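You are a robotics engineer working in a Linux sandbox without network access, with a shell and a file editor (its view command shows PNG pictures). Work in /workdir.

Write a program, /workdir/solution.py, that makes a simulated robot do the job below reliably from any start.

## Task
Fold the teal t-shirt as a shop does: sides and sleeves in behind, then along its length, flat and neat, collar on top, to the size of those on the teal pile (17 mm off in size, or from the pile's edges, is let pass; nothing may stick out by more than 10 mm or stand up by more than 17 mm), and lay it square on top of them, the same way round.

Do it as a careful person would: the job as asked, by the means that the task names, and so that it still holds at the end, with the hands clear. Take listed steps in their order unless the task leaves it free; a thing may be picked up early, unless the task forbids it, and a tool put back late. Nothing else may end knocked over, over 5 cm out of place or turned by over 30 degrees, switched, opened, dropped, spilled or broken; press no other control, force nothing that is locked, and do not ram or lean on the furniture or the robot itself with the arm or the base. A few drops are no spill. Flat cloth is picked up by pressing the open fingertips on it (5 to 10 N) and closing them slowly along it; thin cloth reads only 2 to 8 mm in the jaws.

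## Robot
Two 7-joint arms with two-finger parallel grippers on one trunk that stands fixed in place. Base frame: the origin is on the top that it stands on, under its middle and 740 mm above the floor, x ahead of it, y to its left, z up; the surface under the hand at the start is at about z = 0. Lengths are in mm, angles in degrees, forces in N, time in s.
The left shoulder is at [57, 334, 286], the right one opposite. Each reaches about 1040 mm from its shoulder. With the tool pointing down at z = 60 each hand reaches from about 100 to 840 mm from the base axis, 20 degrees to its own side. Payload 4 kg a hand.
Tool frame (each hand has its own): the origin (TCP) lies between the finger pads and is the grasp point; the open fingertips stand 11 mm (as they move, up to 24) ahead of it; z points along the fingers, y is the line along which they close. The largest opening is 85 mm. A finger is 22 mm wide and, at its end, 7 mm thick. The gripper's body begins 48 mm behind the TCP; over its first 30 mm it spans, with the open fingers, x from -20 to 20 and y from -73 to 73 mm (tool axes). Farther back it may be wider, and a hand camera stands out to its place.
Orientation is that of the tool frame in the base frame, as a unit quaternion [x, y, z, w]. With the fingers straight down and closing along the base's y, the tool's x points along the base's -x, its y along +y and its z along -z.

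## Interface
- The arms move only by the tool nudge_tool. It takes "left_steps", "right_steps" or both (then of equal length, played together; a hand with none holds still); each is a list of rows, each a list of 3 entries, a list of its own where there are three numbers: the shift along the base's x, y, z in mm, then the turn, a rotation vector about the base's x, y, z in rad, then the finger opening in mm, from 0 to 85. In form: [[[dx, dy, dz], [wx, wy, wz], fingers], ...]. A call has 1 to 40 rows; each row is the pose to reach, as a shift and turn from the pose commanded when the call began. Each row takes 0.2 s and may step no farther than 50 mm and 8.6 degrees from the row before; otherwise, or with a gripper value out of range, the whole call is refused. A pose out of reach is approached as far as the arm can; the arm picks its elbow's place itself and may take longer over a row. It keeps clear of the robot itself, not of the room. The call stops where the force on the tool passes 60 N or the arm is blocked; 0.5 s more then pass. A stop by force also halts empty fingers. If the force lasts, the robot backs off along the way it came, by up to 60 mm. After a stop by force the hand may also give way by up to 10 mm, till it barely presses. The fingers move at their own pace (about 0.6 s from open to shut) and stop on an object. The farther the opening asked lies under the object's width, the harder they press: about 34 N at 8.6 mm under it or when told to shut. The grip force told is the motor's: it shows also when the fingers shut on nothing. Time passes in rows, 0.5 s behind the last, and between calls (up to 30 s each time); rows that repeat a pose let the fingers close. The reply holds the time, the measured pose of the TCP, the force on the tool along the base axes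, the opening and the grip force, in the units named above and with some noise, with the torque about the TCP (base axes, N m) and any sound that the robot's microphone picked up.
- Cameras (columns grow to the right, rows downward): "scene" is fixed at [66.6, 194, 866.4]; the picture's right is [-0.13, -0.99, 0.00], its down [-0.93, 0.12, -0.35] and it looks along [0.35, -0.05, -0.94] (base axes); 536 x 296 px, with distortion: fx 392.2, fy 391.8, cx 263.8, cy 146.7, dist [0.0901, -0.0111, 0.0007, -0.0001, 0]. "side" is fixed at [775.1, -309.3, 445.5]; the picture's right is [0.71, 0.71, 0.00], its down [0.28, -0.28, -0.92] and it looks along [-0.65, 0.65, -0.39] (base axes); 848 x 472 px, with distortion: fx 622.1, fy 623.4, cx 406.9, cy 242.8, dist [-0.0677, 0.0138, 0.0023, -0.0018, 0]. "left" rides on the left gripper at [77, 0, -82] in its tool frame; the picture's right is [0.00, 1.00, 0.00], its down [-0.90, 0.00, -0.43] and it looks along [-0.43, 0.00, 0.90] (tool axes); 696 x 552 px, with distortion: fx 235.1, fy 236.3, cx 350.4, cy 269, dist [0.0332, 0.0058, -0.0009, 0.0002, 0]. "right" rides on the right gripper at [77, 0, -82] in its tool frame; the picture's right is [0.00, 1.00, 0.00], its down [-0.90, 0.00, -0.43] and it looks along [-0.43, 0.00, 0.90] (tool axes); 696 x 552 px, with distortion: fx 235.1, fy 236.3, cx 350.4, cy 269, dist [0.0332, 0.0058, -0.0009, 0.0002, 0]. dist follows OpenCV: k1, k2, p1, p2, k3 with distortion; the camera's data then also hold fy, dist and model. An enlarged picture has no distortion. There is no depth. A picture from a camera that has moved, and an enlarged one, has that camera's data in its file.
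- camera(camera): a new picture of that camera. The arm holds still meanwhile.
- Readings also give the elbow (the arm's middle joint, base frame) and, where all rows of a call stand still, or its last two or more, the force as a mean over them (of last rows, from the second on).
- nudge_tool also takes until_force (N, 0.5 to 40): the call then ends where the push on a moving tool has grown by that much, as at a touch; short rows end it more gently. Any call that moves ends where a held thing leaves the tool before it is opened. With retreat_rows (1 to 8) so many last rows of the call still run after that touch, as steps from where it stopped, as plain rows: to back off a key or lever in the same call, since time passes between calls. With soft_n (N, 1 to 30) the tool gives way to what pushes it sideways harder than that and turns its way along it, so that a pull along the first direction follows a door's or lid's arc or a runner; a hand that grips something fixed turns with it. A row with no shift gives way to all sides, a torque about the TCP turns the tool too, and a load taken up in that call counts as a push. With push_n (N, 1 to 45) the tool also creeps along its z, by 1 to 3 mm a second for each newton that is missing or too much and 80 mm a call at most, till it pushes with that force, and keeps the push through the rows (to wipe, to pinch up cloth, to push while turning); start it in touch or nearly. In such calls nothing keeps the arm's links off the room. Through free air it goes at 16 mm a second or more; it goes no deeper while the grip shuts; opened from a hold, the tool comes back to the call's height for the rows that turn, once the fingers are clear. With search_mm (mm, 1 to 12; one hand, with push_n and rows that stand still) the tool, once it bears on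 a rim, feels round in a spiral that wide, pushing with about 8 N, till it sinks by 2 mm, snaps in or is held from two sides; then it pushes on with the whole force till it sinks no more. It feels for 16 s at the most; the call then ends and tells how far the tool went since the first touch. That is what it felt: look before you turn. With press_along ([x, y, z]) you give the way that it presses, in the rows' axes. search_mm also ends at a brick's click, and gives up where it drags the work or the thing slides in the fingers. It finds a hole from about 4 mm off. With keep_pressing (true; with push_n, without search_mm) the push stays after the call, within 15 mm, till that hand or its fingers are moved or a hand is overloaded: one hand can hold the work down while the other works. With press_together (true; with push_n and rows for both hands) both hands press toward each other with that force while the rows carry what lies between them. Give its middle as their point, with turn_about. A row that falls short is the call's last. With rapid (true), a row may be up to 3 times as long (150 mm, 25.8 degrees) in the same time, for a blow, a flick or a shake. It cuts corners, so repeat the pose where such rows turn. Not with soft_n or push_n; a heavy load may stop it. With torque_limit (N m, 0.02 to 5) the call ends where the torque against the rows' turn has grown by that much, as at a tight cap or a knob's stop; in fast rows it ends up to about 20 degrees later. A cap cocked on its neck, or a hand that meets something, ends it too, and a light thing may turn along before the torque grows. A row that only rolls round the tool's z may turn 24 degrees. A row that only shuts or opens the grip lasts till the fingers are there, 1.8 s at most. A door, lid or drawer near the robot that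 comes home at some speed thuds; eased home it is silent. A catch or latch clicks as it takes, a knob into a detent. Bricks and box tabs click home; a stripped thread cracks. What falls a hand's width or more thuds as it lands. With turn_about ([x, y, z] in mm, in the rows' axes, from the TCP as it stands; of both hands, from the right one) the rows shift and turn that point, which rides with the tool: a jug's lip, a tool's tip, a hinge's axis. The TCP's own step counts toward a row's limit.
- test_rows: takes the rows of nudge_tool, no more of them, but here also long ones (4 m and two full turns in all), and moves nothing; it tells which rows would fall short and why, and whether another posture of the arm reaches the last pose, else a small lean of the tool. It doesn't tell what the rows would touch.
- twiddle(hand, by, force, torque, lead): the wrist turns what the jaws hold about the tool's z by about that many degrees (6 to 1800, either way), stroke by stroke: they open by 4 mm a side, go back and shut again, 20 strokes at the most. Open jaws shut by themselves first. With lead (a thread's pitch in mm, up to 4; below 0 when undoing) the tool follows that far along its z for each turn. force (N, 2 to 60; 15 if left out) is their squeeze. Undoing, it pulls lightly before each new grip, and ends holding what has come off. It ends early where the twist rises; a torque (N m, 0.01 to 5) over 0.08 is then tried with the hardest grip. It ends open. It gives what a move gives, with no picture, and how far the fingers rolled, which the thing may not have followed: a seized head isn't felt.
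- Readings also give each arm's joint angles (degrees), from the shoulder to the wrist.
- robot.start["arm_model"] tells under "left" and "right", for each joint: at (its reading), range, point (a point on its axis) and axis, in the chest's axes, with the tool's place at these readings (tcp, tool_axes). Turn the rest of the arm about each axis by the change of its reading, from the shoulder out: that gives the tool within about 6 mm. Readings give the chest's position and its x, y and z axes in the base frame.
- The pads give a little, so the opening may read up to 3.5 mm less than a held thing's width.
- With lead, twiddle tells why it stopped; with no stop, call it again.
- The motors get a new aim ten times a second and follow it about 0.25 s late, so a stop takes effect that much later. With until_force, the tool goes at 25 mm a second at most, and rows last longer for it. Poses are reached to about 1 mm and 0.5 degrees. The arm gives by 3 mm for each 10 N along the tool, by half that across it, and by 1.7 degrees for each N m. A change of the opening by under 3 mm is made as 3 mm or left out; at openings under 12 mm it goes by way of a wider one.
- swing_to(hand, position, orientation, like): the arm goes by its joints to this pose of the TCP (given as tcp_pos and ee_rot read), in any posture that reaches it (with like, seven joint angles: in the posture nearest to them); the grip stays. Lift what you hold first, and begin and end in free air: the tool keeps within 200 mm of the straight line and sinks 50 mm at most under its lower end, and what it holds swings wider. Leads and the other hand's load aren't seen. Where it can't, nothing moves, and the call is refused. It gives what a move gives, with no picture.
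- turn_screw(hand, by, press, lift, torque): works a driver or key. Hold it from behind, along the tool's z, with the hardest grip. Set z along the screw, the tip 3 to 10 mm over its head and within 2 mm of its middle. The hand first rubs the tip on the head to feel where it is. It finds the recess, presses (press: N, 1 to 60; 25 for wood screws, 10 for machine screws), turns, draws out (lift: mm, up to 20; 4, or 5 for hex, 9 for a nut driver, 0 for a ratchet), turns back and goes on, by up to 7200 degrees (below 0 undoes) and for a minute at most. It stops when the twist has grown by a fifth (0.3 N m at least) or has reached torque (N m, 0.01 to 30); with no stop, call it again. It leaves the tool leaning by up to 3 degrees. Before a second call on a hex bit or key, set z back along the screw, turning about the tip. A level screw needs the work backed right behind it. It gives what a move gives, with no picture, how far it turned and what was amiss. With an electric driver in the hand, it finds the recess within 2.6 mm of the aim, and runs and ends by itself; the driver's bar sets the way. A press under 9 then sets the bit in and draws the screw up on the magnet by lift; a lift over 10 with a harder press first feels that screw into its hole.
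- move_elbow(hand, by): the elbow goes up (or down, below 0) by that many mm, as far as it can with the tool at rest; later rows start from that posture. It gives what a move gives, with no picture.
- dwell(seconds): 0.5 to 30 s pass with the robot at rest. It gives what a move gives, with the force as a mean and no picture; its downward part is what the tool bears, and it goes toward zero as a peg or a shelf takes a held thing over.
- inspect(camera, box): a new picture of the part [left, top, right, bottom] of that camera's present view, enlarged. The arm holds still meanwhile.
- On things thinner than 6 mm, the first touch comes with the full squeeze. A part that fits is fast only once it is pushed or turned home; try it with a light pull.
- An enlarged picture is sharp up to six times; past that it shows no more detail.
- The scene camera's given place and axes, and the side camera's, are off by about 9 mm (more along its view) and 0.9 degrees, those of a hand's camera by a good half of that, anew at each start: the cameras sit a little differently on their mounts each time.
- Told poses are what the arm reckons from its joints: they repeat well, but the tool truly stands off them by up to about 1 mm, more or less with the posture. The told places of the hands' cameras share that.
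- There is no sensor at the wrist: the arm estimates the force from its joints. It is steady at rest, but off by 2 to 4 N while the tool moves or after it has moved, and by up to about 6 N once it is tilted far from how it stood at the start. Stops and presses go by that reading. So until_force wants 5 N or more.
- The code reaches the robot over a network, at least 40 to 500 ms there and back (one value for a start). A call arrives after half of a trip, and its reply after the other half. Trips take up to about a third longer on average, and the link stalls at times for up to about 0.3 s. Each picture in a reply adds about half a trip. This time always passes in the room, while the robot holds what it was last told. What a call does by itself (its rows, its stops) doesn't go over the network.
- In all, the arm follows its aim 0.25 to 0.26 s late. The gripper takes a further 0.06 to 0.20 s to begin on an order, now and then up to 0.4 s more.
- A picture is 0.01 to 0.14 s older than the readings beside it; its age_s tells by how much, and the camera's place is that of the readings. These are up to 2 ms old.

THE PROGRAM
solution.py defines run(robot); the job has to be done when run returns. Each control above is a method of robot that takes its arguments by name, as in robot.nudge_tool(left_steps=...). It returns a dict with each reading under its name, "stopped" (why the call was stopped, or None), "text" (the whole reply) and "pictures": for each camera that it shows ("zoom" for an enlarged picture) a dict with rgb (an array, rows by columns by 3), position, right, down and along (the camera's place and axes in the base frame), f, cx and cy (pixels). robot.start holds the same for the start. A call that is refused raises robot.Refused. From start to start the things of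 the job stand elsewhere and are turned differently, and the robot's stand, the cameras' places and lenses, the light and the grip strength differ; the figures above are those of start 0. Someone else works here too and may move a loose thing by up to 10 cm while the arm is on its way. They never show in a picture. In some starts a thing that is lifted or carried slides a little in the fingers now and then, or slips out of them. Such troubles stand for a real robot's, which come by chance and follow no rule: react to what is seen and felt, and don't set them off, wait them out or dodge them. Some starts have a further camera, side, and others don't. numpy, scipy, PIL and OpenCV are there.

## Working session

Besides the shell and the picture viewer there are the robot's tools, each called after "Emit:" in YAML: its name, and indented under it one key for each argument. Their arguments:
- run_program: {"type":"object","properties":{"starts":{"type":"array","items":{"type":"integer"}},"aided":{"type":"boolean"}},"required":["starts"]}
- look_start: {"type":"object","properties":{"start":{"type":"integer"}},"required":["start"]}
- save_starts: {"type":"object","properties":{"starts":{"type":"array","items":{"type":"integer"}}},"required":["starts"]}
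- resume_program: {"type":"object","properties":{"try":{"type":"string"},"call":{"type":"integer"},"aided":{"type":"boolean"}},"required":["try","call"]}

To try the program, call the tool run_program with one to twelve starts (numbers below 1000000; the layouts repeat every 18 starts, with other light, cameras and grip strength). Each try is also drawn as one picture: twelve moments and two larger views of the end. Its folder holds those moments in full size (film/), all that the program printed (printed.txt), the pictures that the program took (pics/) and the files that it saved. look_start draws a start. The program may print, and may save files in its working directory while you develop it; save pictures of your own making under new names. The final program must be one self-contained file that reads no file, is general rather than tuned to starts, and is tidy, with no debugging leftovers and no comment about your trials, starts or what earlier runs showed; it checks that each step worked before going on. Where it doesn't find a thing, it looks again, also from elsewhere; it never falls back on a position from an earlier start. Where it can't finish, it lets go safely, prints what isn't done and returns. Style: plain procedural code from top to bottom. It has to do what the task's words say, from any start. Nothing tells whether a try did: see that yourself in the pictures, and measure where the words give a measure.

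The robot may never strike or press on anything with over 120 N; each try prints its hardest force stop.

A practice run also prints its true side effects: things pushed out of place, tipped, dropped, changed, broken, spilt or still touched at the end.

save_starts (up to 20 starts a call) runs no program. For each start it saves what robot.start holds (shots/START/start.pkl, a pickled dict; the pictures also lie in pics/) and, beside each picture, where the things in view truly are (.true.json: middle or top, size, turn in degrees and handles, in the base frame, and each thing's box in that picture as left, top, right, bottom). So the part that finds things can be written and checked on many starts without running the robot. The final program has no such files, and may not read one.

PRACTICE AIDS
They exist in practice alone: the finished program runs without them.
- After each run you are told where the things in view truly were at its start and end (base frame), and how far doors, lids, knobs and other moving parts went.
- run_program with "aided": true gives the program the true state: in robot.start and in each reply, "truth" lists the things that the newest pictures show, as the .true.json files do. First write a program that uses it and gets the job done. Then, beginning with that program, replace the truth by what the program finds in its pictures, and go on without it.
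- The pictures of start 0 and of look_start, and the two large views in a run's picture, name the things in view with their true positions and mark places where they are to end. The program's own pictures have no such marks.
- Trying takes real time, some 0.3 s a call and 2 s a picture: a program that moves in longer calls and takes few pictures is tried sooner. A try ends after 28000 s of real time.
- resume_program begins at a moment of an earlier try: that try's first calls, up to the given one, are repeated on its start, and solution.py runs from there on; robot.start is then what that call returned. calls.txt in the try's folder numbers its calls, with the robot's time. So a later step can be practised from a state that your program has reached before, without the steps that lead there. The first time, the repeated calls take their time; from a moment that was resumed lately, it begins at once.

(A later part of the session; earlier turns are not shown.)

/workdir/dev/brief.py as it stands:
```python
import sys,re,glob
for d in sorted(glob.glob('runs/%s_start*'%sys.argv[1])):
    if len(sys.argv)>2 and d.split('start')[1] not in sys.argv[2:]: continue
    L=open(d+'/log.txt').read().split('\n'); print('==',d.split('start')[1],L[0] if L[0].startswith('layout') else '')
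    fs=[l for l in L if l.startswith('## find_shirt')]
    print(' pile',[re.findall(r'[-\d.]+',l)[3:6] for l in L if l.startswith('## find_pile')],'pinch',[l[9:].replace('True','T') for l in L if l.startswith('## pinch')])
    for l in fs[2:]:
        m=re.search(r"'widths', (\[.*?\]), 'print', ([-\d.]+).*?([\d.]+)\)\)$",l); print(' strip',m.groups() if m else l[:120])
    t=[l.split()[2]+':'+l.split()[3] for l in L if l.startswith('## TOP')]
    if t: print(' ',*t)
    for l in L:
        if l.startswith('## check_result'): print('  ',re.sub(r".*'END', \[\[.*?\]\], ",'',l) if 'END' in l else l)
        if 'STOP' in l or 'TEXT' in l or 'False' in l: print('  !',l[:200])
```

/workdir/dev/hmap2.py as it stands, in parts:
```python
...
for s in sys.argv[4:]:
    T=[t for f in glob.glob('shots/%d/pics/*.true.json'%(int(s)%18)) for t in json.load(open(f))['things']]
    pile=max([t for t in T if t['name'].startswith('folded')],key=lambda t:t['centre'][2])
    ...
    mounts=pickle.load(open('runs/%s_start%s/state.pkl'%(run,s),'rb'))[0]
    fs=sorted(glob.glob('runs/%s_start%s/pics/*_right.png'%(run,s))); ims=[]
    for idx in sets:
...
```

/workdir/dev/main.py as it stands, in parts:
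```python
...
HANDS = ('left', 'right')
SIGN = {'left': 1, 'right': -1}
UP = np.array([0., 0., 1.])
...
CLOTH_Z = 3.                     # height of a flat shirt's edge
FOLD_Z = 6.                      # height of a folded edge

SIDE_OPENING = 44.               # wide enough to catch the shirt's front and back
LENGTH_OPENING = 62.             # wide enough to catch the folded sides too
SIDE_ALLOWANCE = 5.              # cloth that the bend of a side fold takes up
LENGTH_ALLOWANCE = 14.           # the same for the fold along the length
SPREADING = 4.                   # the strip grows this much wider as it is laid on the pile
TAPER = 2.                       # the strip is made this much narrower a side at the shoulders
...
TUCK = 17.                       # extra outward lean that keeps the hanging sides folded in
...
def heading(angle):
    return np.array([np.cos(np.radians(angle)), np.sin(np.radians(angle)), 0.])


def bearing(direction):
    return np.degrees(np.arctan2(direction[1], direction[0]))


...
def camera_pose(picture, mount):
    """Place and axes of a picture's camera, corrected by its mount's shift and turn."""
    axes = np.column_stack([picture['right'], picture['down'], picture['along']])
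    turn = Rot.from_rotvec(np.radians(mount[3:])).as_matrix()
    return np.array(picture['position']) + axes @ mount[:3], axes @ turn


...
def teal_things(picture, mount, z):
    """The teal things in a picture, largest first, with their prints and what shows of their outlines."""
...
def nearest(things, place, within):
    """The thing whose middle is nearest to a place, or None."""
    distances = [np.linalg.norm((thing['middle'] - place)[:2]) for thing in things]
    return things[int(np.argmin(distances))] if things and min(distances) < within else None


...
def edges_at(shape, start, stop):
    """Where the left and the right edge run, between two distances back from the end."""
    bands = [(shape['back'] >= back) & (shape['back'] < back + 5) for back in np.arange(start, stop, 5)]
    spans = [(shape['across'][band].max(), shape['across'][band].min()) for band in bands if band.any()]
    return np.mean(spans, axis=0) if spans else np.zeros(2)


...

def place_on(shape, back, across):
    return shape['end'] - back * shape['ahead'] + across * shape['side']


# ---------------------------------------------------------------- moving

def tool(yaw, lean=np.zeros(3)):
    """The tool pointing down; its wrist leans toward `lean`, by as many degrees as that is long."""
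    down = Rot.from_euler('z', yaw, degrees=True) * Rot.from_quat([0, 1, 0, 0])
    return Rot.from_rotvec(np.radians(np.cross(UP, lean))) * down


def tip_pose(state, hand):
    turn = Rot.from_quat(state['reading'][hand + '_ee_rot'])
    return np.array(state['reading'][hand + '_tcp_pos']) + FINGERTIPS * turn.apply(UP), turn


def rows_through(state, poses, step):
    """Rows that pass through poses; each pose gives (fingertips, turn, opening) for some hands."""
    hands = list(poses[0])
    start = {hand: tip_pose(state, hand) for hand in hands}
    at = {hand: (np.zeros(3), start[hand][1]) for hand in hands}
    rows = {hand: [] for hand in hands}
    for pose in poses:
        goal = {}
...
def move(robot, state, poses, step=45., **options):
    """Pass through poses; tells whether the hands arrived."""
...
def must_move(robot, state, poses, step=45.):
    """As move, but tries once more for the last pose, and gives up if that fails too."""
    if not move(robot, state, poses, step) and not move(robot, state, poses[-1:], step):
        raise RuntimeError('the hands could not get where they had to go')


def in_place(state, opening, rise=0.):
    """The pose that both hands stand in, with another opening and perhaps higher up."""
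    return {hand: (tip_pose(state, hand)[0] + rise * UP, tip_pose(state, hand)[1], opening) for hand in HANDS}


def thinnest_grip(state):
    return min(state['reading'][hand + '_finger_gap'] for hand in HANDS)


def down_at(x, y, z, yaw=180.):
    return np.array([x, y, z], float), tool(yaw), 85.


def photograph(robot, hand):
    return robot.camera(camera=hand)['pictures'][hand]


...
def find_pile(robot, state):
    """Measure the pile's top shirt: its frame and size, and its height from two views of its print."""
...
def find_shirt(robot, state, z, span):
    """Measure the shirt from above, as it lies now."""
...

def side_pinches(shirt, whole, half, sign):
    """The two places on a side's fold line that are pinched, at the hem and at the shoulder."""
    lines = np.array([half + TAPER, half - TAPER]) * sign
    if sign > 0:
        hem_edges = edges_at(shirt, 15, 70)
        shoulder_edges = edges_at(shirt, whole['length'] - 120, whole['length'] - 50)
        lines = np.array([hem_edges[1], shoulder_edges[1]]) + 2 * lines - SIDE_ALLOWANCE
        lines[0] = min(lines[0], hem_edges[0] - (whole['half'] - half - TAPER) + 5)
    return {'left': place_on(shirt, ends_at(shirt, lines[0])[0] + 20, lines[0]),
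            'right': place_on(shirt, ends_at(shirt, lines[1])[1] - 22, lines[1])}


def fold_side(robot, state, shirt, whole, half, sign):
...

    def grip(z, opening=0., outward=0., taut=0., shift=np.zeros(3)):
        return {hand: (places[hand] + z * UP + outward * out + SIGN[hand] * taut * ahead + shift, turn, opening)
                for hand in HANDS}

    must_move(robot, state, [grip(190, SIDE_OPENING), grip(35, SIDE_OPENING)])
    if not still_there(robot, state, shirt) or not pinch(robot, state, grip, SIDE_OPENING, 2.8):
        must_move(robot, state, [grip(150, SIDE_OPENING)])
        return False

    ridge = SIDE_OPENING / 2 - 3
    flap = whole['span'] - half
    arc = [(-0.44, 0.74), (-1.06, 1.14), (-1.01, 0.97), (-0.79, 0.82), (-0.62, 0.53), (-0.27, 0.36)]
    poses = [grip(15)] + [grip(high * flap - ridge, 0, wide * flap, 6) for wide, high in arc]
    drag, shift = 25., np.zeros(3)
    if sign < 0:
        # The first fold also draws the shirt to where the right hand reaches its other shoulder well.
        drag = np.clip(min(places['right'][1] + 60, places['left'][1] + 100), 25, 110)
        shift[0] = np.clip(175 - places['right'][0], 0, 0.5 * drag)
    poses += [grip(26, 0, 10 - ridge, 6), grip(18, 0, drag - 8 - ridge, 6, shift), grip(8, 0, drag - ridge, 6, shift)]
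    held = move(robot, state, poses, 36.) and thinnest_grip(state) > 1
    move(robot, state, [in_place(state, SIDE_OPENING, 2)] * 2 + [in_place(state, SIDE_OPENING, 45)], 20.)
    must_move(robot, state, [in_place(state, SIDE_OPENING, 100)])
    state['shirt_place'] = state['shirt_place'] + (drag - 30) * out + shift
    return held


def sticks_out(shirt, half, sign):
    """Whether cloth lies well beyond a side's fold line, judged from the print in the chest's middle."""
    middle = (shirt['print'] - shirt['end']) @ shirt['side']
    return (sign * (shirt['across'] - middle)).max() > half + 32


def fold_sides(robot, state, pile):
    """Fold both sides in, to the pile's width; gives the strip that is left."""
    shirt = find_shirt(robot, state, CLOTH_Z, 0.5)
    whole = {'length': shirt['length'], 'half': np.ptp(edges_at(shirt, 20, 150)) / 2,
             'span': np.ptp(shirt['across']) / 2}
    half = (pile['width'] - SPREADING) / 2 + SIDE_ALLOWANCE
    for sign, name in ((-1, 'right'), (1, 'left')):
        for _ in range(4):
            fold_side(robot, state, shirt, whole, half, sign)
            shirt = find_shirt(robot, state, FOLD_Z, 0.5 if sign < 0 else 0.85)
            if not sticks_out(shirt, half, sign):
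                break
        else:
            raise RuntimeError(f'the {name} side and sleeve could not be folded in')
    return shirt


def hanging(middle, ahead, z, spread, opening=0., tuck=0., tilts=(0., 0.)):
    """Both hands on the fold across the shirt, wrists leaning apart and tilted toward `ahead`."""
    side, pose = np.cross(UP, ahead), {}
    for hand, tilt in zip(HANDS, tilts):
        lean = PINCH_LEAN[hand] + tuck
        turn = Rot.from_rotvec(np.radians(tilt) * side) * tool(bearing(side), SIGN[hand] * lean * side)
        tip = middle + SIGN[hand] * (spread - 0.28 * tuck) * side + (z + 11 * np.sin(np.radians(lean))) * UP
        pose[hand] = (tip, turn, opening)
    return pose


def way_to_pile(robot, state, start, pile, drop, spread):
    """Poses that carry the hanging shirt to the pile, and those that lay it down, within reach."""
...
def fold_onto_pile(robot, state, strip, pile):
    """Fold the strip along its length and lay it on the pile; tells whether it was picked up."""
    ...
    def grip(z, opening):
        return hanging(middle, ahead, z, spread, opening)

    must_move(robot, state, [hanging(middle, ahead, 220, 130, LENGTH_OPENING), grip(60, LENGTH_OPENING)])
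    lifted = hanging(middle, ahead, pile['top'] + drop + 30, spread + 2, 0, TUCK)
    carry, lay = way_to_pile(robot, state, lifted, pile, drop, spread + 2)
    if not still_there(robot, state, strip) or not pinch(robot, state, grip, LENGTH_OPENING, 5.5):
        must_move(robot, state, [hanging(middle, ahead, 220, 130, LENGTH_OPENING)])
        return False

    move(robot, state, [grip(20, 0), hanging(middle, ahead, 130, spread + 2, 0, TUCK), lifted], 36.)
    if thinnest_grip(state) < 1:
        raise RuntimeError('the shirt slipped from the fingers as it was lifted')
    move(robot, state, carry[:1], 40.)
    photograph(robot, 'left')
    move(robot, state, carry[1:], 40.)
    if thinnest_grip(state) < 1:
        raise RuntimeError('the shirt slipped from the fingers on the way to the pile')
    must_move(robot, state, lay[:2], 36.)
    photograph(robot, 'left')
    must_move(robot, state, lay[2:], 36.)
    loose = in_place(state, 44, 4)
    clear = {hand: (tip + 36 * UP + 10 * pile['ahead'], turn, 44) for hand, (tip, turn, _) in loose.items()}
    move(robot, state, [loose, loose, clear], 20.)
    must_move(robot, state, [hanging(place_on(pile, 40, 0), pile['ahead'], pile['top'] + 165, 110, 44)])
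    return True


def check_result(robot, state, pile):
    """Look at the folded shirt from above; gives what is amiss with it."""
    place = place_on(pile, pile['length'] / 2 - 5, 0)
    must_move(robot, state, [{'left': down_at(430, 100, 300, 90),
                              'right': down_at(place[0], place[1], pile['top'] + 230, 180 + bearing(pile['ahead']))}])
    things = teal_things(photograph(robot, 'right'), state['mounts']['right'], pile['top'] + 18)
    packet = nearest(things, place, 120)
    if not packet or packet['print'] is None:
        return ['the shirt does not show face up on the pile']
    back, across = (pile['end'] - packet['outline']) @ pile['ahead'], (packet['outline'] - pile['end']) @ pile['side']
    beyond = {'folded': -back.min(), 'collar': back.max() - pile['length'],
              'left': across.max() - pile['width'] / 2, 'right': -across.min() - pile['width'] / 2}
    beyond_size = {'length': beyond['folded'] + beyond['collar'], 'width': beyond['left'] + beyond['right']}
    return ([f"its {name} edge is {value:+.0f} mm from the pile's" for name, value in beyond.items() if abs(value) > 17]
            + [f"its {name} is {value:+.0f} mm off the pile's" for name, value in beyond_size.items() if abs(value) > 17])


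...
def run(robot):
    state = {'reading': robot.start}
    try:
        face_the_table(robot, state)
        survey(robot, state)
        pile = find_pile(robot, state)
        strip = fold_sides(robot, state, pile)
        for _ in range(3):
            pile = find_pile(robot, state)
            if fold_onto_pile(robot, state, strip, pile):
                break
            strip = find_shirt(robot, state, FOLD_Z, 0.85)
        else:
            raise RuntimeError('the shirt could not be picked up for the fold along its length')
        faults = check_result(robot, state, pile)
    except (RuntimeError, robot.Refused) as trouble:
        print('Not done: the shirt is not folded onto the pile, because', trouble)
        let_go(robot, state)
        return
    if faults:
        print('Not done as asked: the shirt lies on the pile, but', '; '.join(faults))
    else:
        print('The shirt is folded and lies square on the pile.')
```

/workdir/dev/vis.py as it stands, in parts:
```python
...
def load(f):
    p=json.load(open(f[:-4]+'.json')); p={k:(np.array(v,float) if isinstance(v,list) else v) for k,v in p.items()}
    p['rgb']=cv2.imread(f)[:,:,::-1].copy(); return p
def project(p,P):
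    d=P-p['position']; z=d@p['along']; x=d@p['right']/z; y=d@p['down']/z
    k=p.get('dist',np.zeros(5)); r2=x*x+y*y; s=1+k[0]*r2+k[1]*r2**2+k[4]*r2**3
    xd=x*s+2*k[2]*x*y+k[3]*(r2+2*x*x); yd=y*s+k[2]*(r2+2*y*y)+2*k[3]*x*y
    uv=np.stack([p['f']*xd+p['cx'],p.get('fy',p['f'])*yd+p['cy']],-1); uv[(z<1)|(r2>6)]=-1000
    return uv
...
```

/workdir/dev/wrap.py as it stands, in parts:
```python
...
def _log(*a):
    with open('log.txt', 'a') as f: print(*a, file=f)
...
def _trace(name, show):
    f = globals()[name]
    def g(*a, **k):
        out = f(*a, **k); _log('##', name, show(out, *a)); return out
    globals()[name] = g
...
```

View /tmp/a.png

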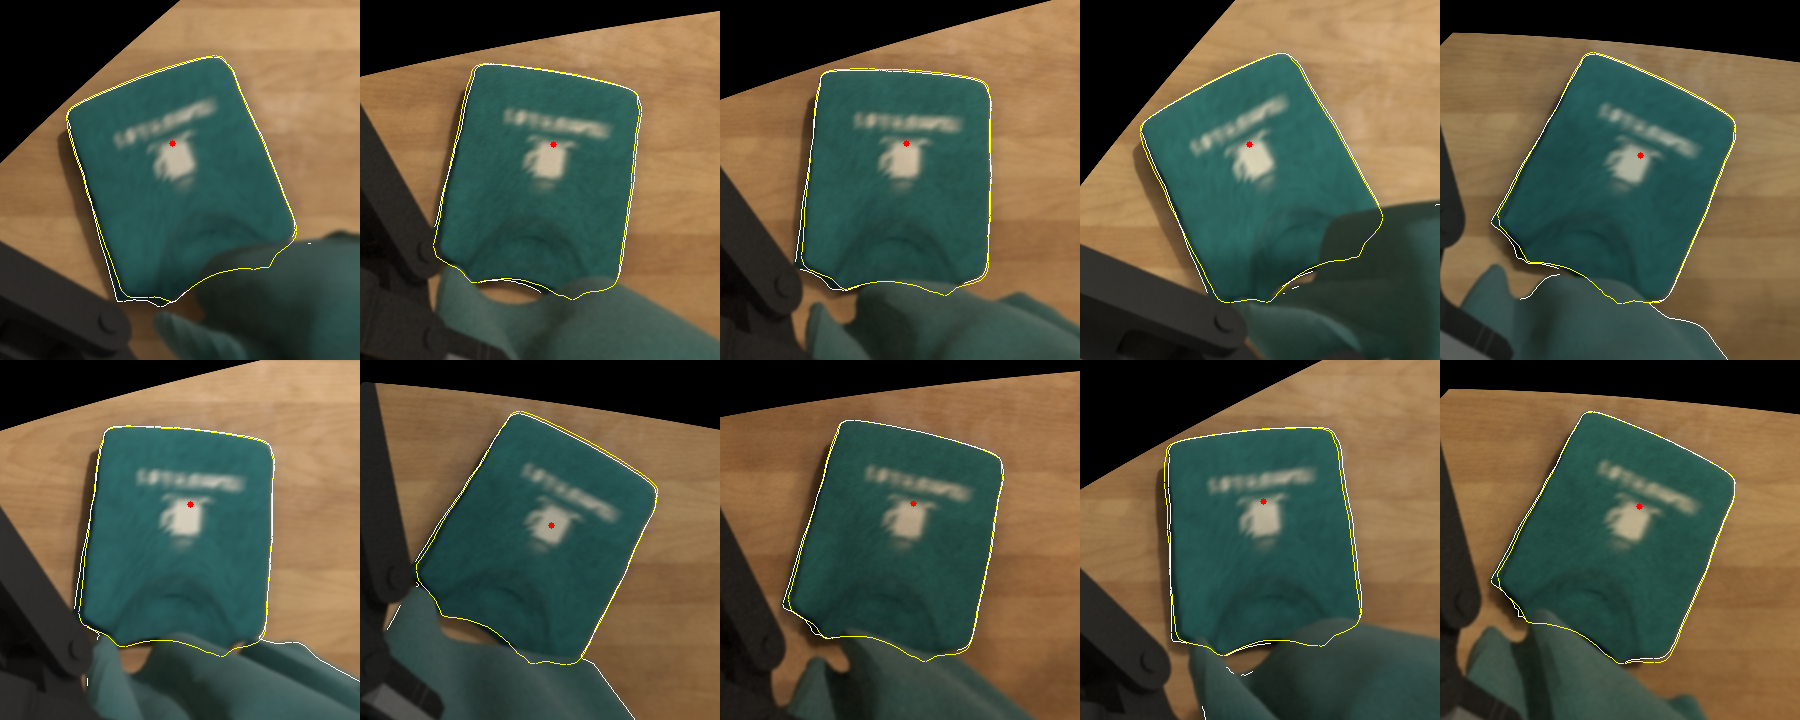

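```bash
cd /workdir; cp dev/main.py dev/main010.py; python - <<'E'
s=open('dev/main.py').read()
def rep(a,b):
    global s
    assert s.count(a)==1,(s.count(a),a); s=s.replace(a,b)
rep("LENGTH_ALLOWANCE = 14. ","LENGTH_ALLOWANCE = 11. ")
rep("SPREADING = 4.                   # the strip grows this much wider as it is laid on the pile","SPREADING = 16.                  # the strip grows this much wider as it is patted and laid down")
rep("FOLD_Z = 6.                      # height of a folded edge\n","FOLD_Z = 6.                      # height of a folded edge\nNEAREST_X = 145.                 # a collar nearer than this would bring the right arm close to the trunk\n")
# pile re-check
rep('''def place_on(shape, back, across):
    return shape['end'] - back * shape['ahead'] + across * shape['side']
''','''def place_on(shape, back, across):
    return shape['end'] - back * shape['ahead'] + across * shape['side']


def moved_onto(shape, edges):
    """A measured thing, shifted and turned so that it fits the edges that are seen now."""
    tree, own = cKDTree(edges[:, :2]), (shape['edge'] - shape['middle'])[::12]

    def misfits(angle, shifts):
        points = Rot.from_euler('z', angle, degrees=True).apply(own) + shape['middle'] + shifts[:, None]
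        return np.minimum(tree.query(points[..., :2], distance_upper_bound=10)[0], 10).mean(1)

    shifts = np.array([(x, y, 0) for x in range(-112, 113, 4) for y in range(-112, 113, 4)])
    unmoved = misfits(0, np.zeros((1, 3)))[0]
    if unmoved < 5.5:
        return shape
    fits = {angle: misfits(angle, shifts) for angle in range(-30, 31, 3)}
    angle = min(fits, key=lambda angle: fits[angle].min())
    if fits[angle].min() > min(6, unmoved - 1.5):
        return shape
    turn, middle = Rot.from_euler('z', angle, degrees=True), shape['middle'] + shifts[fits[angle].argmin()]
    points = {key: middle + turn.apply(shape[key] - shape['middle']) for key in ('end', 'edge', 'middle')}
    return dict(shape, ahead=turn.apply(shape['ahead']), side=turn.apply(shape['side']), **points)
''')
rep('''def side_pinches(shirt''','''def pat(robot, state, spots, turn, low):
    """Press the shut fingertips down to the height `low` on each hand's spots, one after the other."""
    def over(i, rise):
        return {hand: (places[i] + (low + rise) * UP, turn, 0.) for hand, places in spots.items()}

    count = len(next(iter(spots.values())))
    must_move(robot, state, [over(0, 100), over(0, 40)])
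    for first in range(0, count, 8):
        poses = [over(i, rise) for i in range(first, min(first + 8, count)) for rise in (40, 0, 0, 0, 40)]
        move(robot, state, poses, 49.)
    must_move(robot, state, [over(-1, 100)])


def draw_forward(robot, state, shirt):
    """Press on both corners of the hem and slide the shirt away from the trunk."""
    way = np.array([NEAREST_X + 10 - shirt['outline'][:, 0].min(), 0, 0])
    corners = dict(zip(HANDS, edges_at(shirt, 15, 60) + [-22, 22]))

    def over(z, shift):
        return {hand: (place_on(shirt, 24, corners[hand]) + shift + z * UP, tool(180), 0.) for hand in HANDS}

    must_move(robot, state, [over(190, 0 * way), over(14, 0 * way)])
    move(robot, state, [over(0, 0 * way)], 7.)
    move(robot, state, [over(0, way)], 8., push_n=7., press_along=[0, 0, -1])
    must_move(robot, state, [in_place(state, 0, 40), in_place(state, 0, 130)])
    state['shirt_place'] = state['shirt_place'] + way


def side_pinches(shirt''')
rep('''    def grip(z, opening=0., outward=0., taut=0., shift=np.zeros(3)):
        return {hand: (places[hand] + z * UP + outward * out + SIGN[hand] * taut * ahead + shift, turn, opening)
''','''    def grip(z, opening=0., outward=0., taut=0.):
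        return {hand: (places[hand] + z * UP + outward * out + SIGN[hand] * taut * ahead, turn, opening)
''')
old=s[s.index("    poses = [grip(15)] + [grip(high * flap"):s.index("def sticks_out")]
rep(old,'''    # The first fold also draws the shirt to where the right hand reaches its other shoulder well.
    drag = np.clip(min(places['right'][1] + 60, places['left'][1] + 100), 25, 110) if sign < 0 else 25.
    move(robot, state, [grip(15)])
    for offset in (0, 60):
        drag = max(drag, offset + 25)
        poses = [grip(high * flap - ridge, 0, wide * flap + offset, 6) for wide, high in arc]
        poses += [grip(26, 0, offset + 10 - ridge, 6), grip(18, 0, drag - 8 - ridge, 6), grip(8, 0, drag - ridge, 6)]
        if move(robot, state, poses, 36.):
            break
    else:
        raise RuntimeError('the hands could not carry the side over')
    held = thinnest_grip(state) > 1
    move(robot, state, [in_place(state, SIDE_OPENING, 2)] * 2 + [in_place(state, SIDE_OPENING, 45)], 20.)
    must_move(robot, state, [in_place(state, SIDE_OPENING, 100)])
    state['shirt_place'] = state['shirt_place'] + (drag - 30) * out
    return held


''')
rep('''    shirt = find_shirt(robot, state, CLOTH_Z, 0.5)
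    whole =''','''    shirt = find_shirt(robot, state, CLOTH_Z, 0.5)
    for _ in range(2):
        if shirt['outline'][:, 0].min() < NEAREST_X - 15:
            draw_forward(robot, state, shirt)
            shirt = find_shirt(robot, state, CLOTH_Z, 0.5)
    whole =''')
rep('''def hanging(middle''','''def crease_sides(robot, state, strip):
    """Pat both side folds flat, so that they stay shut while the strip hangs."""
    backs = np.linspace(14, strip['length'] - 34, 16)
    for edge, inward in ((1, 12), (0, -12)):
        spots = [place_on(strip, back, edges_at(strip, back - 15, back + 15)[edge] + inward) for back in backs]
        pat(robot, state, {'left': spots[:8], 'right': spots[8:]}, tool(180 + bearing(strip['ahead'])), 1.)


def hanging(middle''')
old=s[s.index("    move(robot, state, carry[:1], 40.)"):s.index("    if thinnest_grip(state) < 1:\n        raise RuntimeError('the shirt slipped from the fingers on the way")]
rep(old,'''    move(robot, state, carry[:1], 40.)
    things = teal_things(photograph(robot, 'left'), state['mounts']['left'], pile['top'] - 8)
    now = moved_onto(pile, np.vstack([thing['edge'] for thing in things])) if things else pile
    if now is not pile:
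        pile.update(now)
        carry, lay = way_to_pile(robot, state, carry[0], pile, drop, spread + 2)
        move(robot, state, carry[:1], 40.)
    move(robot, state, carry[1:], 40.)
''')
rep("""    must_move(robot, state, lay[:2], 36.)
    photograph(robot, 'left')
    must_move(robot, state, lay[2:], 36.)
""","""    must_move(robot, state, lay, 36.)
""")
old=s[s.index("def check_result"):s.index("    things = teal_things(photograph(robot, 'right'), state['mounts']['right'], pile['top'] + 18)")]
rep(old,'''def over_pile(pile):
    """The right hand's pose for a look at the pile from above."""
    x, y, _ = place_on(pile, pile['length'] / 2 - 5, 0)
    return {'right': down_at(x, y, pile['top'] + 230, 180 + bearing(pile['ahead']))}


def flatten(robot, state, pile):
    """Pat the folded shirt flat, along its folds and over its sleeves."""
    move(robot, state, [dict(over_pile(pile), left=down_at(430, 100, 300, 90))])
    backs, edge = np.linspace(14, pile['length'] - 30, 8), pile['width'] / 2 - 14
    rim = ([(back, edge) for back in backs[::-1]] + [(14, across) for across in np.linspace(edge, -edge, 8)[1:-1]]
           + [(back, -edge) for back in backs])
    inside = [(back, -32) for back in backs[5:1:-1]] + [(back, 32) for back in backs[2:6]]
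    turn = tool(180 + bearing(pile['ahead']), 12 * heading(0))
    for spots, thickness in ((rim, 14), (inside, 20)):
        pat(robot, state, {'right': [place_on(pile, *spot) for spot in spots]}, turn, pile['top'] + thickness)


def check_result(robot, state, pile):
    """Look at the folded shirt from above; gives what is amiss with it."""
    must_move(robot, state, [over_pile(pile)])
''')
rep("    packet = nearest(things, place, 120)","    packet = nearest(things, pile['middle'], 120)")
rep('''        strip = fold_sides(robot, state, pile)
        for _ in range(3):
            pile = find_pile(robot, state)
            if fold_onto_pile(robot, state, strip, pile):
                break
            strip = find_shirt(robot, state, FOLD_Z, 0.85)
        else:
            raise RuntimeError('the shirt could not be picked up for the fold along its length')
''','''        crease_sides(robot, state, fold_sides(robot, state, pile))
        for _ in range(3):
            pile = find_pile(robot, state)
            if fold_onto_pile(robot, state, find_shirt(robot, state, FOLD_Z, 0.85), pile):
                break
        else:
            raise RuntimeError('the shirt could not be picked up for the fold along its length')
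        flatten(robot, state, pile)
''')
open('dev/main.py','w').write(s)
E
cat > dev/var.py <<'E'
def _top(robot, tag):
    T = robot.truth.get('shirt')
    if T: _log('## TOP', tag, T['top_z'], T['centre'])
def _stereo(robot, state, pile, tag):
    for a in (-75, 75, 0):
        p = place_on(pile, pile['length'] / 2 + 15, a)
        move(robot, state, [{'right': down_at(p[0], p[1], pile['top'] + 150, 180 + bearing(pile['ahead']))}])
        photograph(robot, 'right')
    _top(robot, tag)
_pat = pat
def pat(robot, state, spots, turn, low):
    if len(spots) == 1: photograph(robot, 'right'); _top(robot, 'pre')
    _pat(robot, state, spots, turn, low)
_cr = check_result
def check_result(robot, state, pile):
    _stereo(robot, state, pile, 'after')
    return _cr(robot, state, pile)
_trace('moved_onto', lambda o, shape, e: o is shape)
_B = dict(TUCK=13.); _C = dict(TUCK=9.)
_VARIANTS = {0: _B, 3: _B, 6: _B, 9: _B, 1: _C, 4: _C, 7: _C, 8: _C}
E
cat dev/main.py dev/wrap.py dev/var.py > solution.py; python -c "import solution"; cat > dev/t7.py <<'E'
import sys,glob,pickle,time; sys.path.insert(0,'dev')
from vis import load
from main import *
rng=np.random.default_rng(0)
for s in (540,541,542,543,544,545,547,548,549,557):
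    mounts,pile=pickle.load(open('runs/010_start%d/state.pkl'%s,'rb'))
    p=load(sorted(glob.glob('runs/010_start%d/pics/*left.png'%s))[-2])
    E=np.vstack([t['edge'] for t in teal_things(p,mounts['left'],pile['top']-8)])
    a=rng.uniform(-15,15); d=np.append(rng.uniform(-60,60,2),0); R=Rot.from_euler('z',a,degrees=True)
    fake=dict(pile,ahead=R.apply(pile['ahead']),side=R.apply(pile['side']),**{k:pile['middle']+d+R.apply(pile[k]-pile['middle']) for k in ('end','edge','middle')})
    t=time.time(); n=moved_onto(fake,E)
    own=pile['edge'][::12]; u=np.minimum(cKDTree(E[:,:2]).query(own[:,:2])[0],10).mean()
    print(s,moved_onto(pile,E) is pile,round(u,1),np.round(n['end']-pile['end'],1),round(bearing(n['ahead'])-bearing(pile['ahead']),1),round(time.time()-t,1))
E
python dev/t7.py
```

```text
540 True 2.9 [ 1.6 -2.4  0. ] -1.9 1.2
541 True 3.4 [-2.3 -1.5 -0. ] 0.5 2.4
542 True 2.5 [-0.4  1.6  0. ] 0.2 1.8
543 True 3.8 [ 3.6 -2.9  0. ] -1.9 1.4
544 True 2.4 [-1.  -2.6  0. ] -1.3 1.5
545 True 3.5 [-0.5 -0.4  0. ] -0.7 1.6
547 True 3.6 [-1.3 -0.6  0. ] -0.0 1.2
548 True 2.8 [ 0.8 -1.   0. ] 0.7 1.4
549 True 3.5 [ 1.9 -3.5  0. ] 0.5 1.4
557 True 2.3 [1.8 1.1 0. ] -0.6 1.7
```

Emit:
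run_program:
  starts: [720,721,723,724,725,726,727,728,729,730,733,737]
  aided: true

```text
start 720: the program ran to its end; ended at 226 s after 126 calls; force stops 0; side effects: none; picture: runs/012_start720/film.png
truly, at the start (base frame, mm): teal t-shirt middle [371.0, 119.0, 2.0], its own corners (two of the hem, then the upper outer ends) [[597.0, -54.0, 2.0], [608.0, 278.0, 2.0], [264.0, 375.0, 3.0], [248.0, -129.0, 3.0]], the middle of its top edge [168.0, 126.0, 2.0], 100% lying open; folded teal t-shirt middle [419.0, -300.0, 31.0], turned 110.0 degrees; folded teal t-shirt middle [406.0, -298.0, 10.0], turned 107.0 degrees
truly, at the end (base frame, mm): teal t-shirt middle [428.0, -290.0, 53.0], its own corners (two of the hem, then the upper outer ends) [[349.0, -337.0, 52.0], [324.0, -275.0, 49.0], [406.0, -354.0, 56.0], [379.0, -310.0, 47.0]], the middle of its top edge [317.0, -327.0, 43.0], 29% lying open; folded teal t-shirt middle [420.0, -300.0, 31.0], turned 110.0 degrees; folded teal t-shirt middle [406.0, -298.0, 10.0], turned 107.0 degrees
The shirt is folded and lies square on the pile.

start 721: the program ran to its end; ended at 261 s after 132 calls; force stops 0; side effects: none; picture: runs/012_start721/film.png
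truly, at the start (base frame, mm): teal t-shirt middle [301.0, 131.0, 2.0], its own corners (two of the hem, then the upper outer ends) [[541.0, -24.0, 2.0], [524.0, 308.0, 2.0], [174.0, 377.0, 3.0], [199.0, -127.0, 3.0]], the middle of its top edge [98.0, 120.0, 2.0], 100% lying open; folded teal t-shirt middle [351.0, -311.0, 31.0], turned 80.0 degrees; folded teal t-shirt middle [343.0, -297.0, 10.0], turned 77.0 degrees
truly, at the end (base frame, mm): teal t-shirt middle [362.0, -312.0, 53.0], its own corners (two of the hem, then the upper outer ends) [[246.0, -340.0, 43.0], [278.0, -266.0, 52.0], [297.0, -348.0, 55.0], [321.0, -306.0, 47.0]], the middle of its top edge [251.0, -289.0, 43.0], 28% lying open; folded teal t-shirt middle [351.0, -311.0, 31.0], turned 80.0 degrees; folded teal t-shirt middle [343.0, -297.0, 10.0], turned 77.0 degrees
The shirt is folded and lies square on the pile.

start 723: the program ran to its end; ended at 232 s after 126 calls; force stops 0; side effects: none; picture: runs/012_start723/film.png
truly, at the start (base frame, mm): teal t-shirt middle [387.0, 34.0, 2.0], its own corners (two of the hem, then the upper outer ends) [[614.0, -139.0, 2.0], [623.0, 194.0, 2.0], [279.0, 289.0, 3.0], [266.0, -215.0, 3.0]], the middle of its top edge [184.0, 39.0, 2.0], 100% lying open; folded teal t-shirt middle [342.0, -345.0, 31.0], turned 117.0 degrees; folded teal t-shirt middle [330.0, -340.0, 10.0], turned 115.0 degrees
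truly, at the end (base frame, mm): teal t-shirt middle [357.0, -338.0, 53.0], its own corners (two of the hem, then the upper outer ends) [[291.0, -411.0, 49.0], [265.0, -355.0, 50.0], [344.0, -413.0, 56.0], [316.0, -375.0, 47.0]], the middle of its top edge [248.0, -385.0, 43.0], 29% lying open; folded teal t-shirt middle [342.0, -345.0, 31.0], turned 117.0 degrees; folded teal t-shirt middle [330.0, -340.0, 10.0], turned 115.0 degrees
The shirt is folded and lies square on the pile.

start 724: the program ran to its end; ended at 229 s after 132 calls; force stops 0; side effects: none; picture: runs/012_start724/film.png
truly, at the start (base frame, mm): teal t-shirt middle [322.0, 59.0, 2.0], its own corners (two of the hem, then the upper outer ends) [[537.0, -128.0, 2.0], [568.0, 203.0, 2.0], [232.0, 321.0, 3.0], [184.0, -181.0, 3.0]], the middle of its top edge [120.0, 79.0, 2.0], 100% lying open; folded teal t-shirt middle [312.0, -357.0, 31.0], turned 65.0 degrees; folded teal t-shirt middle [308.0, -351.0, 10.0], turned 62.0 degrees
truly, at the end (base frame, mm): teal t-shirt middle [325.0, -360.0, 52.0], its own corners (two of the hem, then the upper outer ends) [[221.0, -365.0, 45.0], [271.0, -270.0, 50.0], [261.0, -359.0, 52.0], [278.0, -318.0, 49.0]], the middle of its top edge [227.0, -293.0, 43.0], 32% lying open; folded teal t-shirt middle [312.0, -357.0, 31.0], turned 65.0 degrees; folded teal t-shirt middle [308.0, -351.0, 10.0], turned 62.0 degrees
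Not done as asked: the shirt lies on the pile, but its left edge is +19 mm from the pile's; its length is +18 mm off the pile's; its width is +24 mm off the pile's

start 725: the program ran to its end; ended at 242 s after 132 calls; force stops 0; side effects: none; picture: runs/012_start725/film.png
truly, at the start (base frame, mm): teal t-shirt middle [324.0, 143.0, 2.0], its own corners (two of the hem, then the upper outer ends) [[560.0, -17.0, 2.0], [550.0, 316.0, 2.0], [202.0, 391.0, 3.0], [219.0, -113.0, 2.0]], the middle of its top edge [121.0, 136.0, 2.0], 100% lying open; folded teal t-shirt middle [417.0, -292.0, 31.0], turned 85.0 degrees; folded teal t-shirt middle [408.0, -279.0, 10.0], turned 82.0 degrees
truly, at the end (base frame, mm): teal t-shirt middle [430.0, -291.0, 53.0], its own corners (two of the hem, then the upper outer ends) [[341.0, -293.0, 54.0], [348.0, -265.0, 56.0], [379.0, -336.0, 55.0], [378.0, -287.0, 47.0]], the middle of its top edge [318.0, -271.0, 43.0], 28% lying open; folded teal t-shirt middle [417.0, -292.0, 31.0], turned 85.0 degrees; folded teal t-shirt middle [408.0, -278.0, 10.0], turned 82.0 degrees
The shirt is folded and lies square on the pile.

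start 726: the program ran to its end; ended at 232 s after 135 calls; force stops 0; side effects: none; picture: runs/012_start726/film.png
truly, at the start (base frame, mm): teal t-shirt middle [320.0, 54.0, 2.0], its own corners (two of the hem, then the upper outer ends) [[568.0, -87.0, 2.0], [533.0, 244.0, 2.0], [179.0, 293.0, 3.0], [235.0, -208.0, 2.0]], the middle of its top edge [118.0, 33.0, 2.0], 100% lying open; folded teal t-shirt middle [312.0, -365.0, 31.0], turned 117.0 degrees; folded teal t-shirt middle [300.0, -360.0, 10.0], turned 114.0 degrees
truly, at the end (base frame, mm): teal t-shirt middle [319.0, -353.0, 53.0], its own corners (two of the hem, then the upper outer ends) [[256.0, -417.0, 51.0], [214.0, -360.0, 46.0], [291.0, -421.0, 56.0], [279.0, -365.0, 47.0]], the middle of its top edge [208.0, -394.0, 43.0], 30% lying open; folded teal t-shirt middle [312.0, -365.0, 31.0], turned 117.0 degrees; folded teal t-shirt middle [300.0, -360.0, 10.0], turned 114.0 degrees
The shirt is folded and lies square on the pile.

start 727: the program ran to its end; ended at 217 s after 126 calls; force stops 0; side effects: none; picture: runs/012_start727/film.png
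truly, at the start (base frame, mm): teal t-shirt middle [352.0, 103.0, 2.0], its own corners (two of the hem, then the upper outer ends) [[584.0, -63.0, 2.0], [583.0, 270.0, 2.0], [236.0, 354.0, 3.0], [238.0, -150.0, 3.0]], the middle of its top edge [149.0, 102.0, 2.0], 100% lying open; folded teal t-shirt middle [321.0, -362.0, 31.0], turned 61.0 degrees; folded teal t-shirt middle [318.0, -355.0, 10.0], turned 58.0 degrees
truly, at the end (base frame, mm): teal t-shirt middle [333.0, -375.0, 52.0], its own corners (two of the hem, then the upper outer ends) [[212.0, -378.0, 44.0], [279.0, -262.0, 47.0], [279.0, -404.0, 56.0], [288.0, -360.0, 47.0]], the middle of its top edge [229.0, -318.0, 43.0], 30% lying open; folded teal t-shirt middle [321.0, -362.0, 31.0], turned 61.0 degrees; folded teal t-shirt middle [318.0, -355.0, 10.0], turned 58.0 degrees
The shirt is folded and lies square on the pile.

start 728: the program ran to its end; ended at 259 s after 132 calls; force stops 0; side effects: none; picture: runs/012_start728/film.png
truly, at the start (base frame, mm): teal t-shirt middle [342.0, 27.0, 2.0], its own corners (two of the hem, then the upper outer ends) [[579.0, -131.0, 2.0], [567.0, 201.0, 2.0], [218.0, 275.0, 3.0], [234.0, -226.0, 4.0]], the middle of its top edge [139.0, 19.0, 2.0], 100% lying open; folded teal t-shirt middle [312.0, -354.0, 31.0], turned 76.0 degrees; folded teal t-shirt middle [304.0, -342.0, 10.0], turned 74.0 degrees
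truly, at the end (base frame, mm): teal t-shirt middle [323.0, -353.0, 53.0], its own corners (two of the hem, then the upper outer ends) [[233.0, -351.0, 49.0], [254.0, -272.0, 46.0], [260.0, -392.0, 56.0], [263.0, -348.0, 47.0]], the middle of its top edge [209.0, -318.0, 43.0], 29% lying open; folded teal t-shirt middle [312.0, -354.0, 31.0], turned 76.0 degrees; folded teal t-shirt middle [304.0, -342.0, 10.0], turned 74.0 degrees
The shirt is folded and lies square on the pile.

start 729: the program ran to its end; ended at 234 s after 132 calls; force stops 0; side effects: none; picture: runs/012_start729/film.png
truly, at the start (base frame, mm): teal t-shirt middle [299.0, 94.0, 2.0], its own corners (two of the hem, then the upper outer ends) [[538.0, -62.0, 2.0], [522.0, 271.0, 2.0], [173.0, 340.0, 3.0], [196.0, -164.0, 3.0]], the middle of its top edge [96.0, 84.0, 2.0], 100% lying open; folded teal t-shirt middle [338.0, -391.0, 31.0], turned 95.0 degrees; folded teal t-shirt middle [325.0, -388.0, 10.0], turned 93.0 degrees
truly, at the end (base frame, mm): teal t-shirt middle [352.0, -358.0, 50.0], its own corners (two of the hem, then the upper outer ends) [[265.0, -440.0, 45.0], [257.0, -315.0, 48.0], [311.0, -412.0, 52.0], [301.0, -362.0, 47.0]], the middle of its top edge [231.0, -362.0, 43.0], 30% lying open; folded teal t-shirt middle [339.0, -392.0, 31.0], turned 95.0 degrees; folded teal t-shirt middle [325.0, -388.0, 10.0], turned 93.0 degrees
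Not done as asked: the shirt lies on the pile, but its left edge is +30 mm from the pile's; its width is +22 mm off the pile's

start 730: the program ran to its end; ended at 246 s after 132 calls; force stops 0; side effects: none; picture: runs/012_start730/film.png
truly, at the start (base frame, mm): teal t-shirt middle [301.0, 79.0, 2.0], its own corners (two of the hem, then the upper outer ends) [[515.0, -109.0, 2.0], [547.0, 223.0, 2.0], [211.0, 342.0, 3.0], [162.0, -161.0, 3.0]], the middle of its top edge [99.0, 99.0, 2.0], 100% lying open; folded teal t-shirt middle [317.0, -398.0, 31.0], turned 102.0 degrees
truly, at the end (base frame, mm): teal t-shirt middle [329.0, -392.0, 53.0], its own corners (two of the hem, then the upper outer ends) [[240.0, -460.0, 52.0], [230.0, -375.0, 50.0], [302.0, -454.0, 56.0], [284.0, -399.0, 46.0]], the middle of its top edge [215.0, -415.0, 43.0], 29% lying open; folded teal t-shirt middle [317.0, -398.0, 31.0], turned 102.0 degrees; folded teal t-shirt middle [303.0, -398.0, 10.0], turned 99.0 degrees
The shirt is folded and lies square on the pile.

start 733: the program ran to its end; ended at 235 s after 126 calls; force stops 0; side effects: none; picture: runs/012_start733/film.png
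truly, at the start (base frame, mm): teal t-shirt middle [361.0, 96.0, 2.0], its own corners (two of the hem, then the upper outer ends) [[607.0, -47.0, 2.0], [575.0, 284.0, 2.0], [223.0, 337.0, 3.0], [271.0, -166.0, 3.0]], the middle of its top edge [159.0, 77.0, 2.0], 100% lying open
truly, at the end (base frame, mm): teal t-shirt middle [339.0, -418.0, 53.0], its own corners (two of the hem, then the upper outer ends) [[255.0, -454.0, 43.0], [241.0, -368.0, 47.0], [283.0, -464.0, 63.0], [289.0, -441.0, 50.0]], the middle of its top edge [221.0, -427.0, 43.0], 28% lying open; folded teal t-shirt middle [328.0, -420.0, 31.0], turned 91.0 degrees; folded teal t-shirt middle [317.0, -412.0, 10.0], turned 89.0 degrees
The shirt is folded and lies square on the pile.

start 737: the program ran to its end; ended at 246 s after 132 calls; force stops 0; side effects: none; picture: runs/012_start737/film.png
truly, at the start (base frame, mm): teal t-shirt middle [322.0, 71.0, 2.0], its own corners (two of the hem, then the upper outer ends) [[509.0, -144.0, 2.0], [586.0, 180.0, 2.0], [269.0, 343.0, 3.0], [152.0, -147.0, 3.0]], the middle of its top edge [125.0, 118.0, 2.0], 100% lying open; folded teal t-shirt middle [326.0, -382.0, 31.0], turned 65.0 degrees; folded teal t-shirt middle [322.0, -376.0, 10.0], turned 63.0 degrees
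truly, at the end (base frame, mm): teal t-shirt middle [338.0, -391.0, 53.0], its own corners (two of the hem, then the upper outer ends) [[251.0, -371.0, 49.0], [271.0, -336.0, 51.0], [268.0, -418.0, 56.0], [295.0, -369.0, 49.0]], the middle of its top edge [228.0, -344.0, 43.0], 29% lying open; folded teal t-shirt middle [326.0, -382.0, 31.0], turned 65.0 degrees; folded teal t-shirt middle [322.0, -376.0, 10.0], turned 63.0 degrees
The shirt is folded and lies square on the pile.
```

```bash
cd /workdir; python dev/brief.py 012; cat > dev/final_view.py <<'E'
import os,sys,glob,json,pickle; sys.path.insert(0,'dev')
from vis import *
from main import camera_pose
out=sys.argv[1]; run=sys.argv[2]; ims=[]; res=.75; g=np.arange(145,-145,-res); U,V=np.meshgrid(g,g,indexing='ij')
for d in sorted(glob.glob('runs/%s_start*'%run)):
    s=d.split('start')[1]
    if len(sys.argv)>3 and s not in sys.argv[3:]: continue
    T=[t for f in glob.glob('shots/%d/pics/*.true.json'%(int(s)%18)) for t in json.load(open(f))['things']]
    pile=max([t for t in T if t['name'].startswith('folded')],key=lambda t:t['centre'][2])
    b=np.radians(pile['yaw']-90); u=np.array([np.cos(b),np.sin(b),0]); v=np.array([-np.sin(b),np.cos(b),0]); c=np.array(pile['centre'])*[1,1,0]
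    p=load(sorted(glob.glob(d+'/pics/*_right.png'))[int(os.environ.get('IDX',-1))])
    if os.path.exists(d+'/state.pkl'):
        pl,ax=camera_pose(p,pickle.load(open(d+'/state.pkl','rb'))[0]['right']); p['position']=pl; p['right'],p['down'],p['along']=ax.T
    uv=project(p,c+U[...,None]*u+V[...,None]*v+[0,0,53]).astype(np.float32); im=cv2.remap(p['rgb'],uv[...,0],uv[...,1],cv2.INTER_CUBIC)[:,:,::-1]
    im=np.clip(im*(110/np.median(im[150:230,100:140,1])),0,255).astype(np.uint8).copy()
    px=lambda a,b:(int((145-b)/res),int((145-a)/res))
    cv2.rectangle(im,px(114.5,94.5),px(-114.5,-94.5),(0,255,255),1); cv2.rectangle(im,px(131.5,111.5),px(-131.5,-111.5),(0,0,255),1)
    cv2.putText(im,s,(5,15),0,.6,(255,255,255),2); ims.append(im)
while len(ims)%4: ims.append(np.zeros_like(ims[0]))
cv2.imwrite(out,np.vstack([np.hstack(ims[i:i+4]) for i in range(0,len(ims),4)]))
E
python dev/final_view.py /tmp/a.png 012
```

```text
== 720 layout 0 {'TUCK': 13.0}
 pile [['222.7', '186.7', '34.2'], ['221.3', '185.6', '36.5']] pinch ['(T, [4.1, 4.1])', '(T, [4.1, 4.1])', '(T, [6.7, 8.1])']
 strip ('[177.2, 175.5, 176.0]', '1.5', '21.0')
 strip ('[182.4, 179.1, 181.2]', '0.7', '20.0')
  pre:76.0 pre:69.0 after:68.0
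   [[-93, -91, 51], [110, -81, 58], [102, 96, 45], [-96, 101, 43]], 68.0, 1837)
== 721 layout 1 {'TUCK': 9.0}
 pile [['220.6', '185.5', '36.8'], ['219.9', '185.3', '37.0']] pinch ['(T, [4.0, 3.6])', '(T, [4.3, 3.6])', '(T, [7.6, 7.9])']
 strip ('[252.2, 251.4, 276.8]', '-37.3', '21.0')
 strip ('[180.7, 176.2, 174.0]', '-2.0', '21.0')
 strip ('[187.8, 178.6, 178.1]', '-1.0', '18.0')
  pre:74.0 pre:70.0 after:70.0
   [[101, -91, 57], [113, 85, 52], [-90, 102, 50], [-93, -90, 56]], 70.0, 2412)
== 723 layout 3 {'TUCK': 13.0}
 pile [['221.0', '185.0', '38.8'], ['220.6', '184.6', '39.1']] pinch ['(T, [4.3, 4.0])', '(T, [4.0, 4.3])', '(T, [7.3, 7.6])']
 strip ('[183.9, 175.3, 173.4]', '3.1', '22.0')
 strip ('[188.1, 178.3, 177.3]', '5.8', '20.0')
  pre:80.0 pre:70.0 after:70.0
   [[-88, -92, 55], [113, -85, 54], [114, 88, 59], [-99, 94, 48]], 70.0, 2158)
== 724 layout 4 {'TUCK': 9.0}
 pile [['223.0', '189.1', '37.1'], ['222.8', '189.1', '37.1']] pinch ['(T, [4.1, 4.1])', '(T, [4.3, 3.2])', '(T, [7.1, 6.0])']
 strip ('[253.1, 255.1, 280.4]', '-37.3', '21.0')
 strip ('[189.9, 181.5, 174.2]', '-1.9', '28.0')
 strip ('[201.8, 184.3, 178.5]', '-3.2', '21.0')
  pre:79.0 pre:73.0 after:73.0
   [[108, -93, 57], [120, 89, 46], [-80, 116, 36], [-94, -98, 52]], 73.0, 1817)
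== 725 layout 5 {}
 pile [['221.5', '186.5', '34.8'], ['220.0', '185.5', '36.9']] pinch ['(T, [3.6, 4.0])', '(T, [4.0, 3.6])', '(T, [6.8, 7.6])']
 strip ('[250.8, 252.6, 277.6]', '-37.7', '20.0')
 strip ('[175.8, 175.7, 175.9]', '0.3', '21.0')
 strip ('[181.7, 180.7, 181.6]', '-0.2', '19.0')
  pre:77.0 pre:77.0 after:73.0
   [[109, -89, 59], [106, 90, 56], [-91, 99, 45], [-95, -88, 51]], 73.0, 2168)
== 726 layout 6 {'TUCK': 13.0}
 pile [['220.0', '183.6', '38.6'], ['220.3', '183.8', '38.5']] pinch ['(T, [5.2, 4.8])', '(T, [4.8, 4.8])', '(T, [7.2, 7.2])']
 strip ('[250.2, 253.3, 278.1]', '-38.0', '20.0')
 strip ('[177.7, 174.6, 171.9]', '4.2', '23.0')
 strip ('[182.8, 179.0, 180.5]', '4.4', '21.0')
  pre:77.0 pre:74.0 after:72.0
   [[-96, -80, 48], [113, -81, 53], [108, 90, 55], [-103, 92, 48]], 72.0, 1947)
== 727 layout 7 {'TUCK': 9.0}
 pile [['221.8', '187.7', '38.5'], ['220.4', '186.8', '40.2']] pinch ['(T, [3.6, 4.0])', '(T, [4.4, 4.0])', '(T, [7.6, 8.0])']
 strip ('[187.6, 181.7, 176.3]', '0.2', '23.0')
 strip ('[196.7, 184.8, 182.3]', '-2.5', '23.0')
  pre:88.0 pre:72.0 after:72.0
   [[110, -92, 59], [115, 92, 53], [-91, 87, 52], [-87, -102, 54]], 72.0, 2215)
== 728 layout 8 {'TUCK': 9.0}
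 pile [['220.3', '185.7', '39.3'], ['220.2', '185.3', '39.5']] pinch ['(T, [4.2, 5.3])', '(T, [4.2, 4.2])', '(T, [6.8, 7.6])']
 strip ('[253.3, 253.2, 278.1]', '-38.7', '18.0')
 strip ('[174.0, 173.2, 168.6]', '-0.2', '24.0')
 strip ('[183.0, 176.1, 176.1]', '-0.7', '19.0')
  pre:76.0 pre:69.0 after:69.0
   [[107, -88, 52], [112, 90, 47], [-98, 97, 53], [-100, -88, 51]], 69.0, 2258)
== 729 layout 9 {'TUCK': 13.0}
 pile [['223.8', '188.0', '35.2'], ['224.8', '189.1', '32.8']] pinch ['(T, [3.9, 5.3])', '(T, [6.0, 3.9])', '(T, [8.1, 7.6])']
 strip ('[246.3, 253.8, 285.2]', '-35.8', '25.0')
 strip ('[178.2, 177.8, 177.0]', '1.6', '24.0')
 strip ('[191.6, 181.1, 183.2]', '-1.8', '21.0')
  pre:78.0 pre:72.0 after:69.0
   [[-88, -57, 53], [122, -41, 54], [108, 126, 31], [-100, 125, 34]], 69.0, 2246)
== 730 layout 10 {}
 pile [['220.1', '184.4', '35.7'], ['219.5', '184.1', '35.9']] pinch ['(T, [3.2, 4.8])', '(T, [4.4, 4.4])', '(T, [7.6, 7.6])']
 strip ('[248.2, 251.6, 272.1]', '-36.6', '20.0')
 strip ('[175.9, 174.4, 171.6]', '1.8', '23.0')
 strip ('[181.5, 178.3, 176.2]', '1.3', '19.0')
  pre:83.0 pre:70.0 after:69.0
   [[-88, -92, 62], [113, -74, 60], [104, 96, 45], [-99, 94, 49]], 69.0, 2188)
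== 733 layout 13 {}
 pile [['220.8', '185.3', '36.4'], ['220.0', '184.9', '36.9']] pinch ['(T, [5.2, 4.9])', '(T, [3.5, 5.6])', '(T, [9.1, 7.7])']
 strip ('[180.2, 171.2, 170.1]', '-2.5', '25.0')
 strip ('[185.3, 175.4, 176.0]', '-5.1', '20.0')
  pre:78.0 pre:72.0 after:71.0
   [[-95, -91, 43], [111, -80, 48], [106, 87, 54], [-92, 100, 57]], 71.0, 2169)
== 737 layout 17 {}
 pile [['220.8', '186.8', '37.7'], ['220.7', '186.9', '37.9']] pinch ['(T, [4.0, 4.4])', '(T, [4.0, 3.6])', '(T, [8.0, 7.6])']
 strip ('[251.3, 253.2, 278.3]', '-37.3', '19.0')
 strip ('[176.5, 171.1, 170.0]', '-3.1', '20.0')
 strip ('[185.7, 174.1, 173.9]', '-3.2', '20.0')
  pre:80.0 pre:74.0 after:71.0
   [[115, -83, 49], [110, 91, 46], [-101, 88, 49], [-98, -89, 49]], 71.0, 2144)
```

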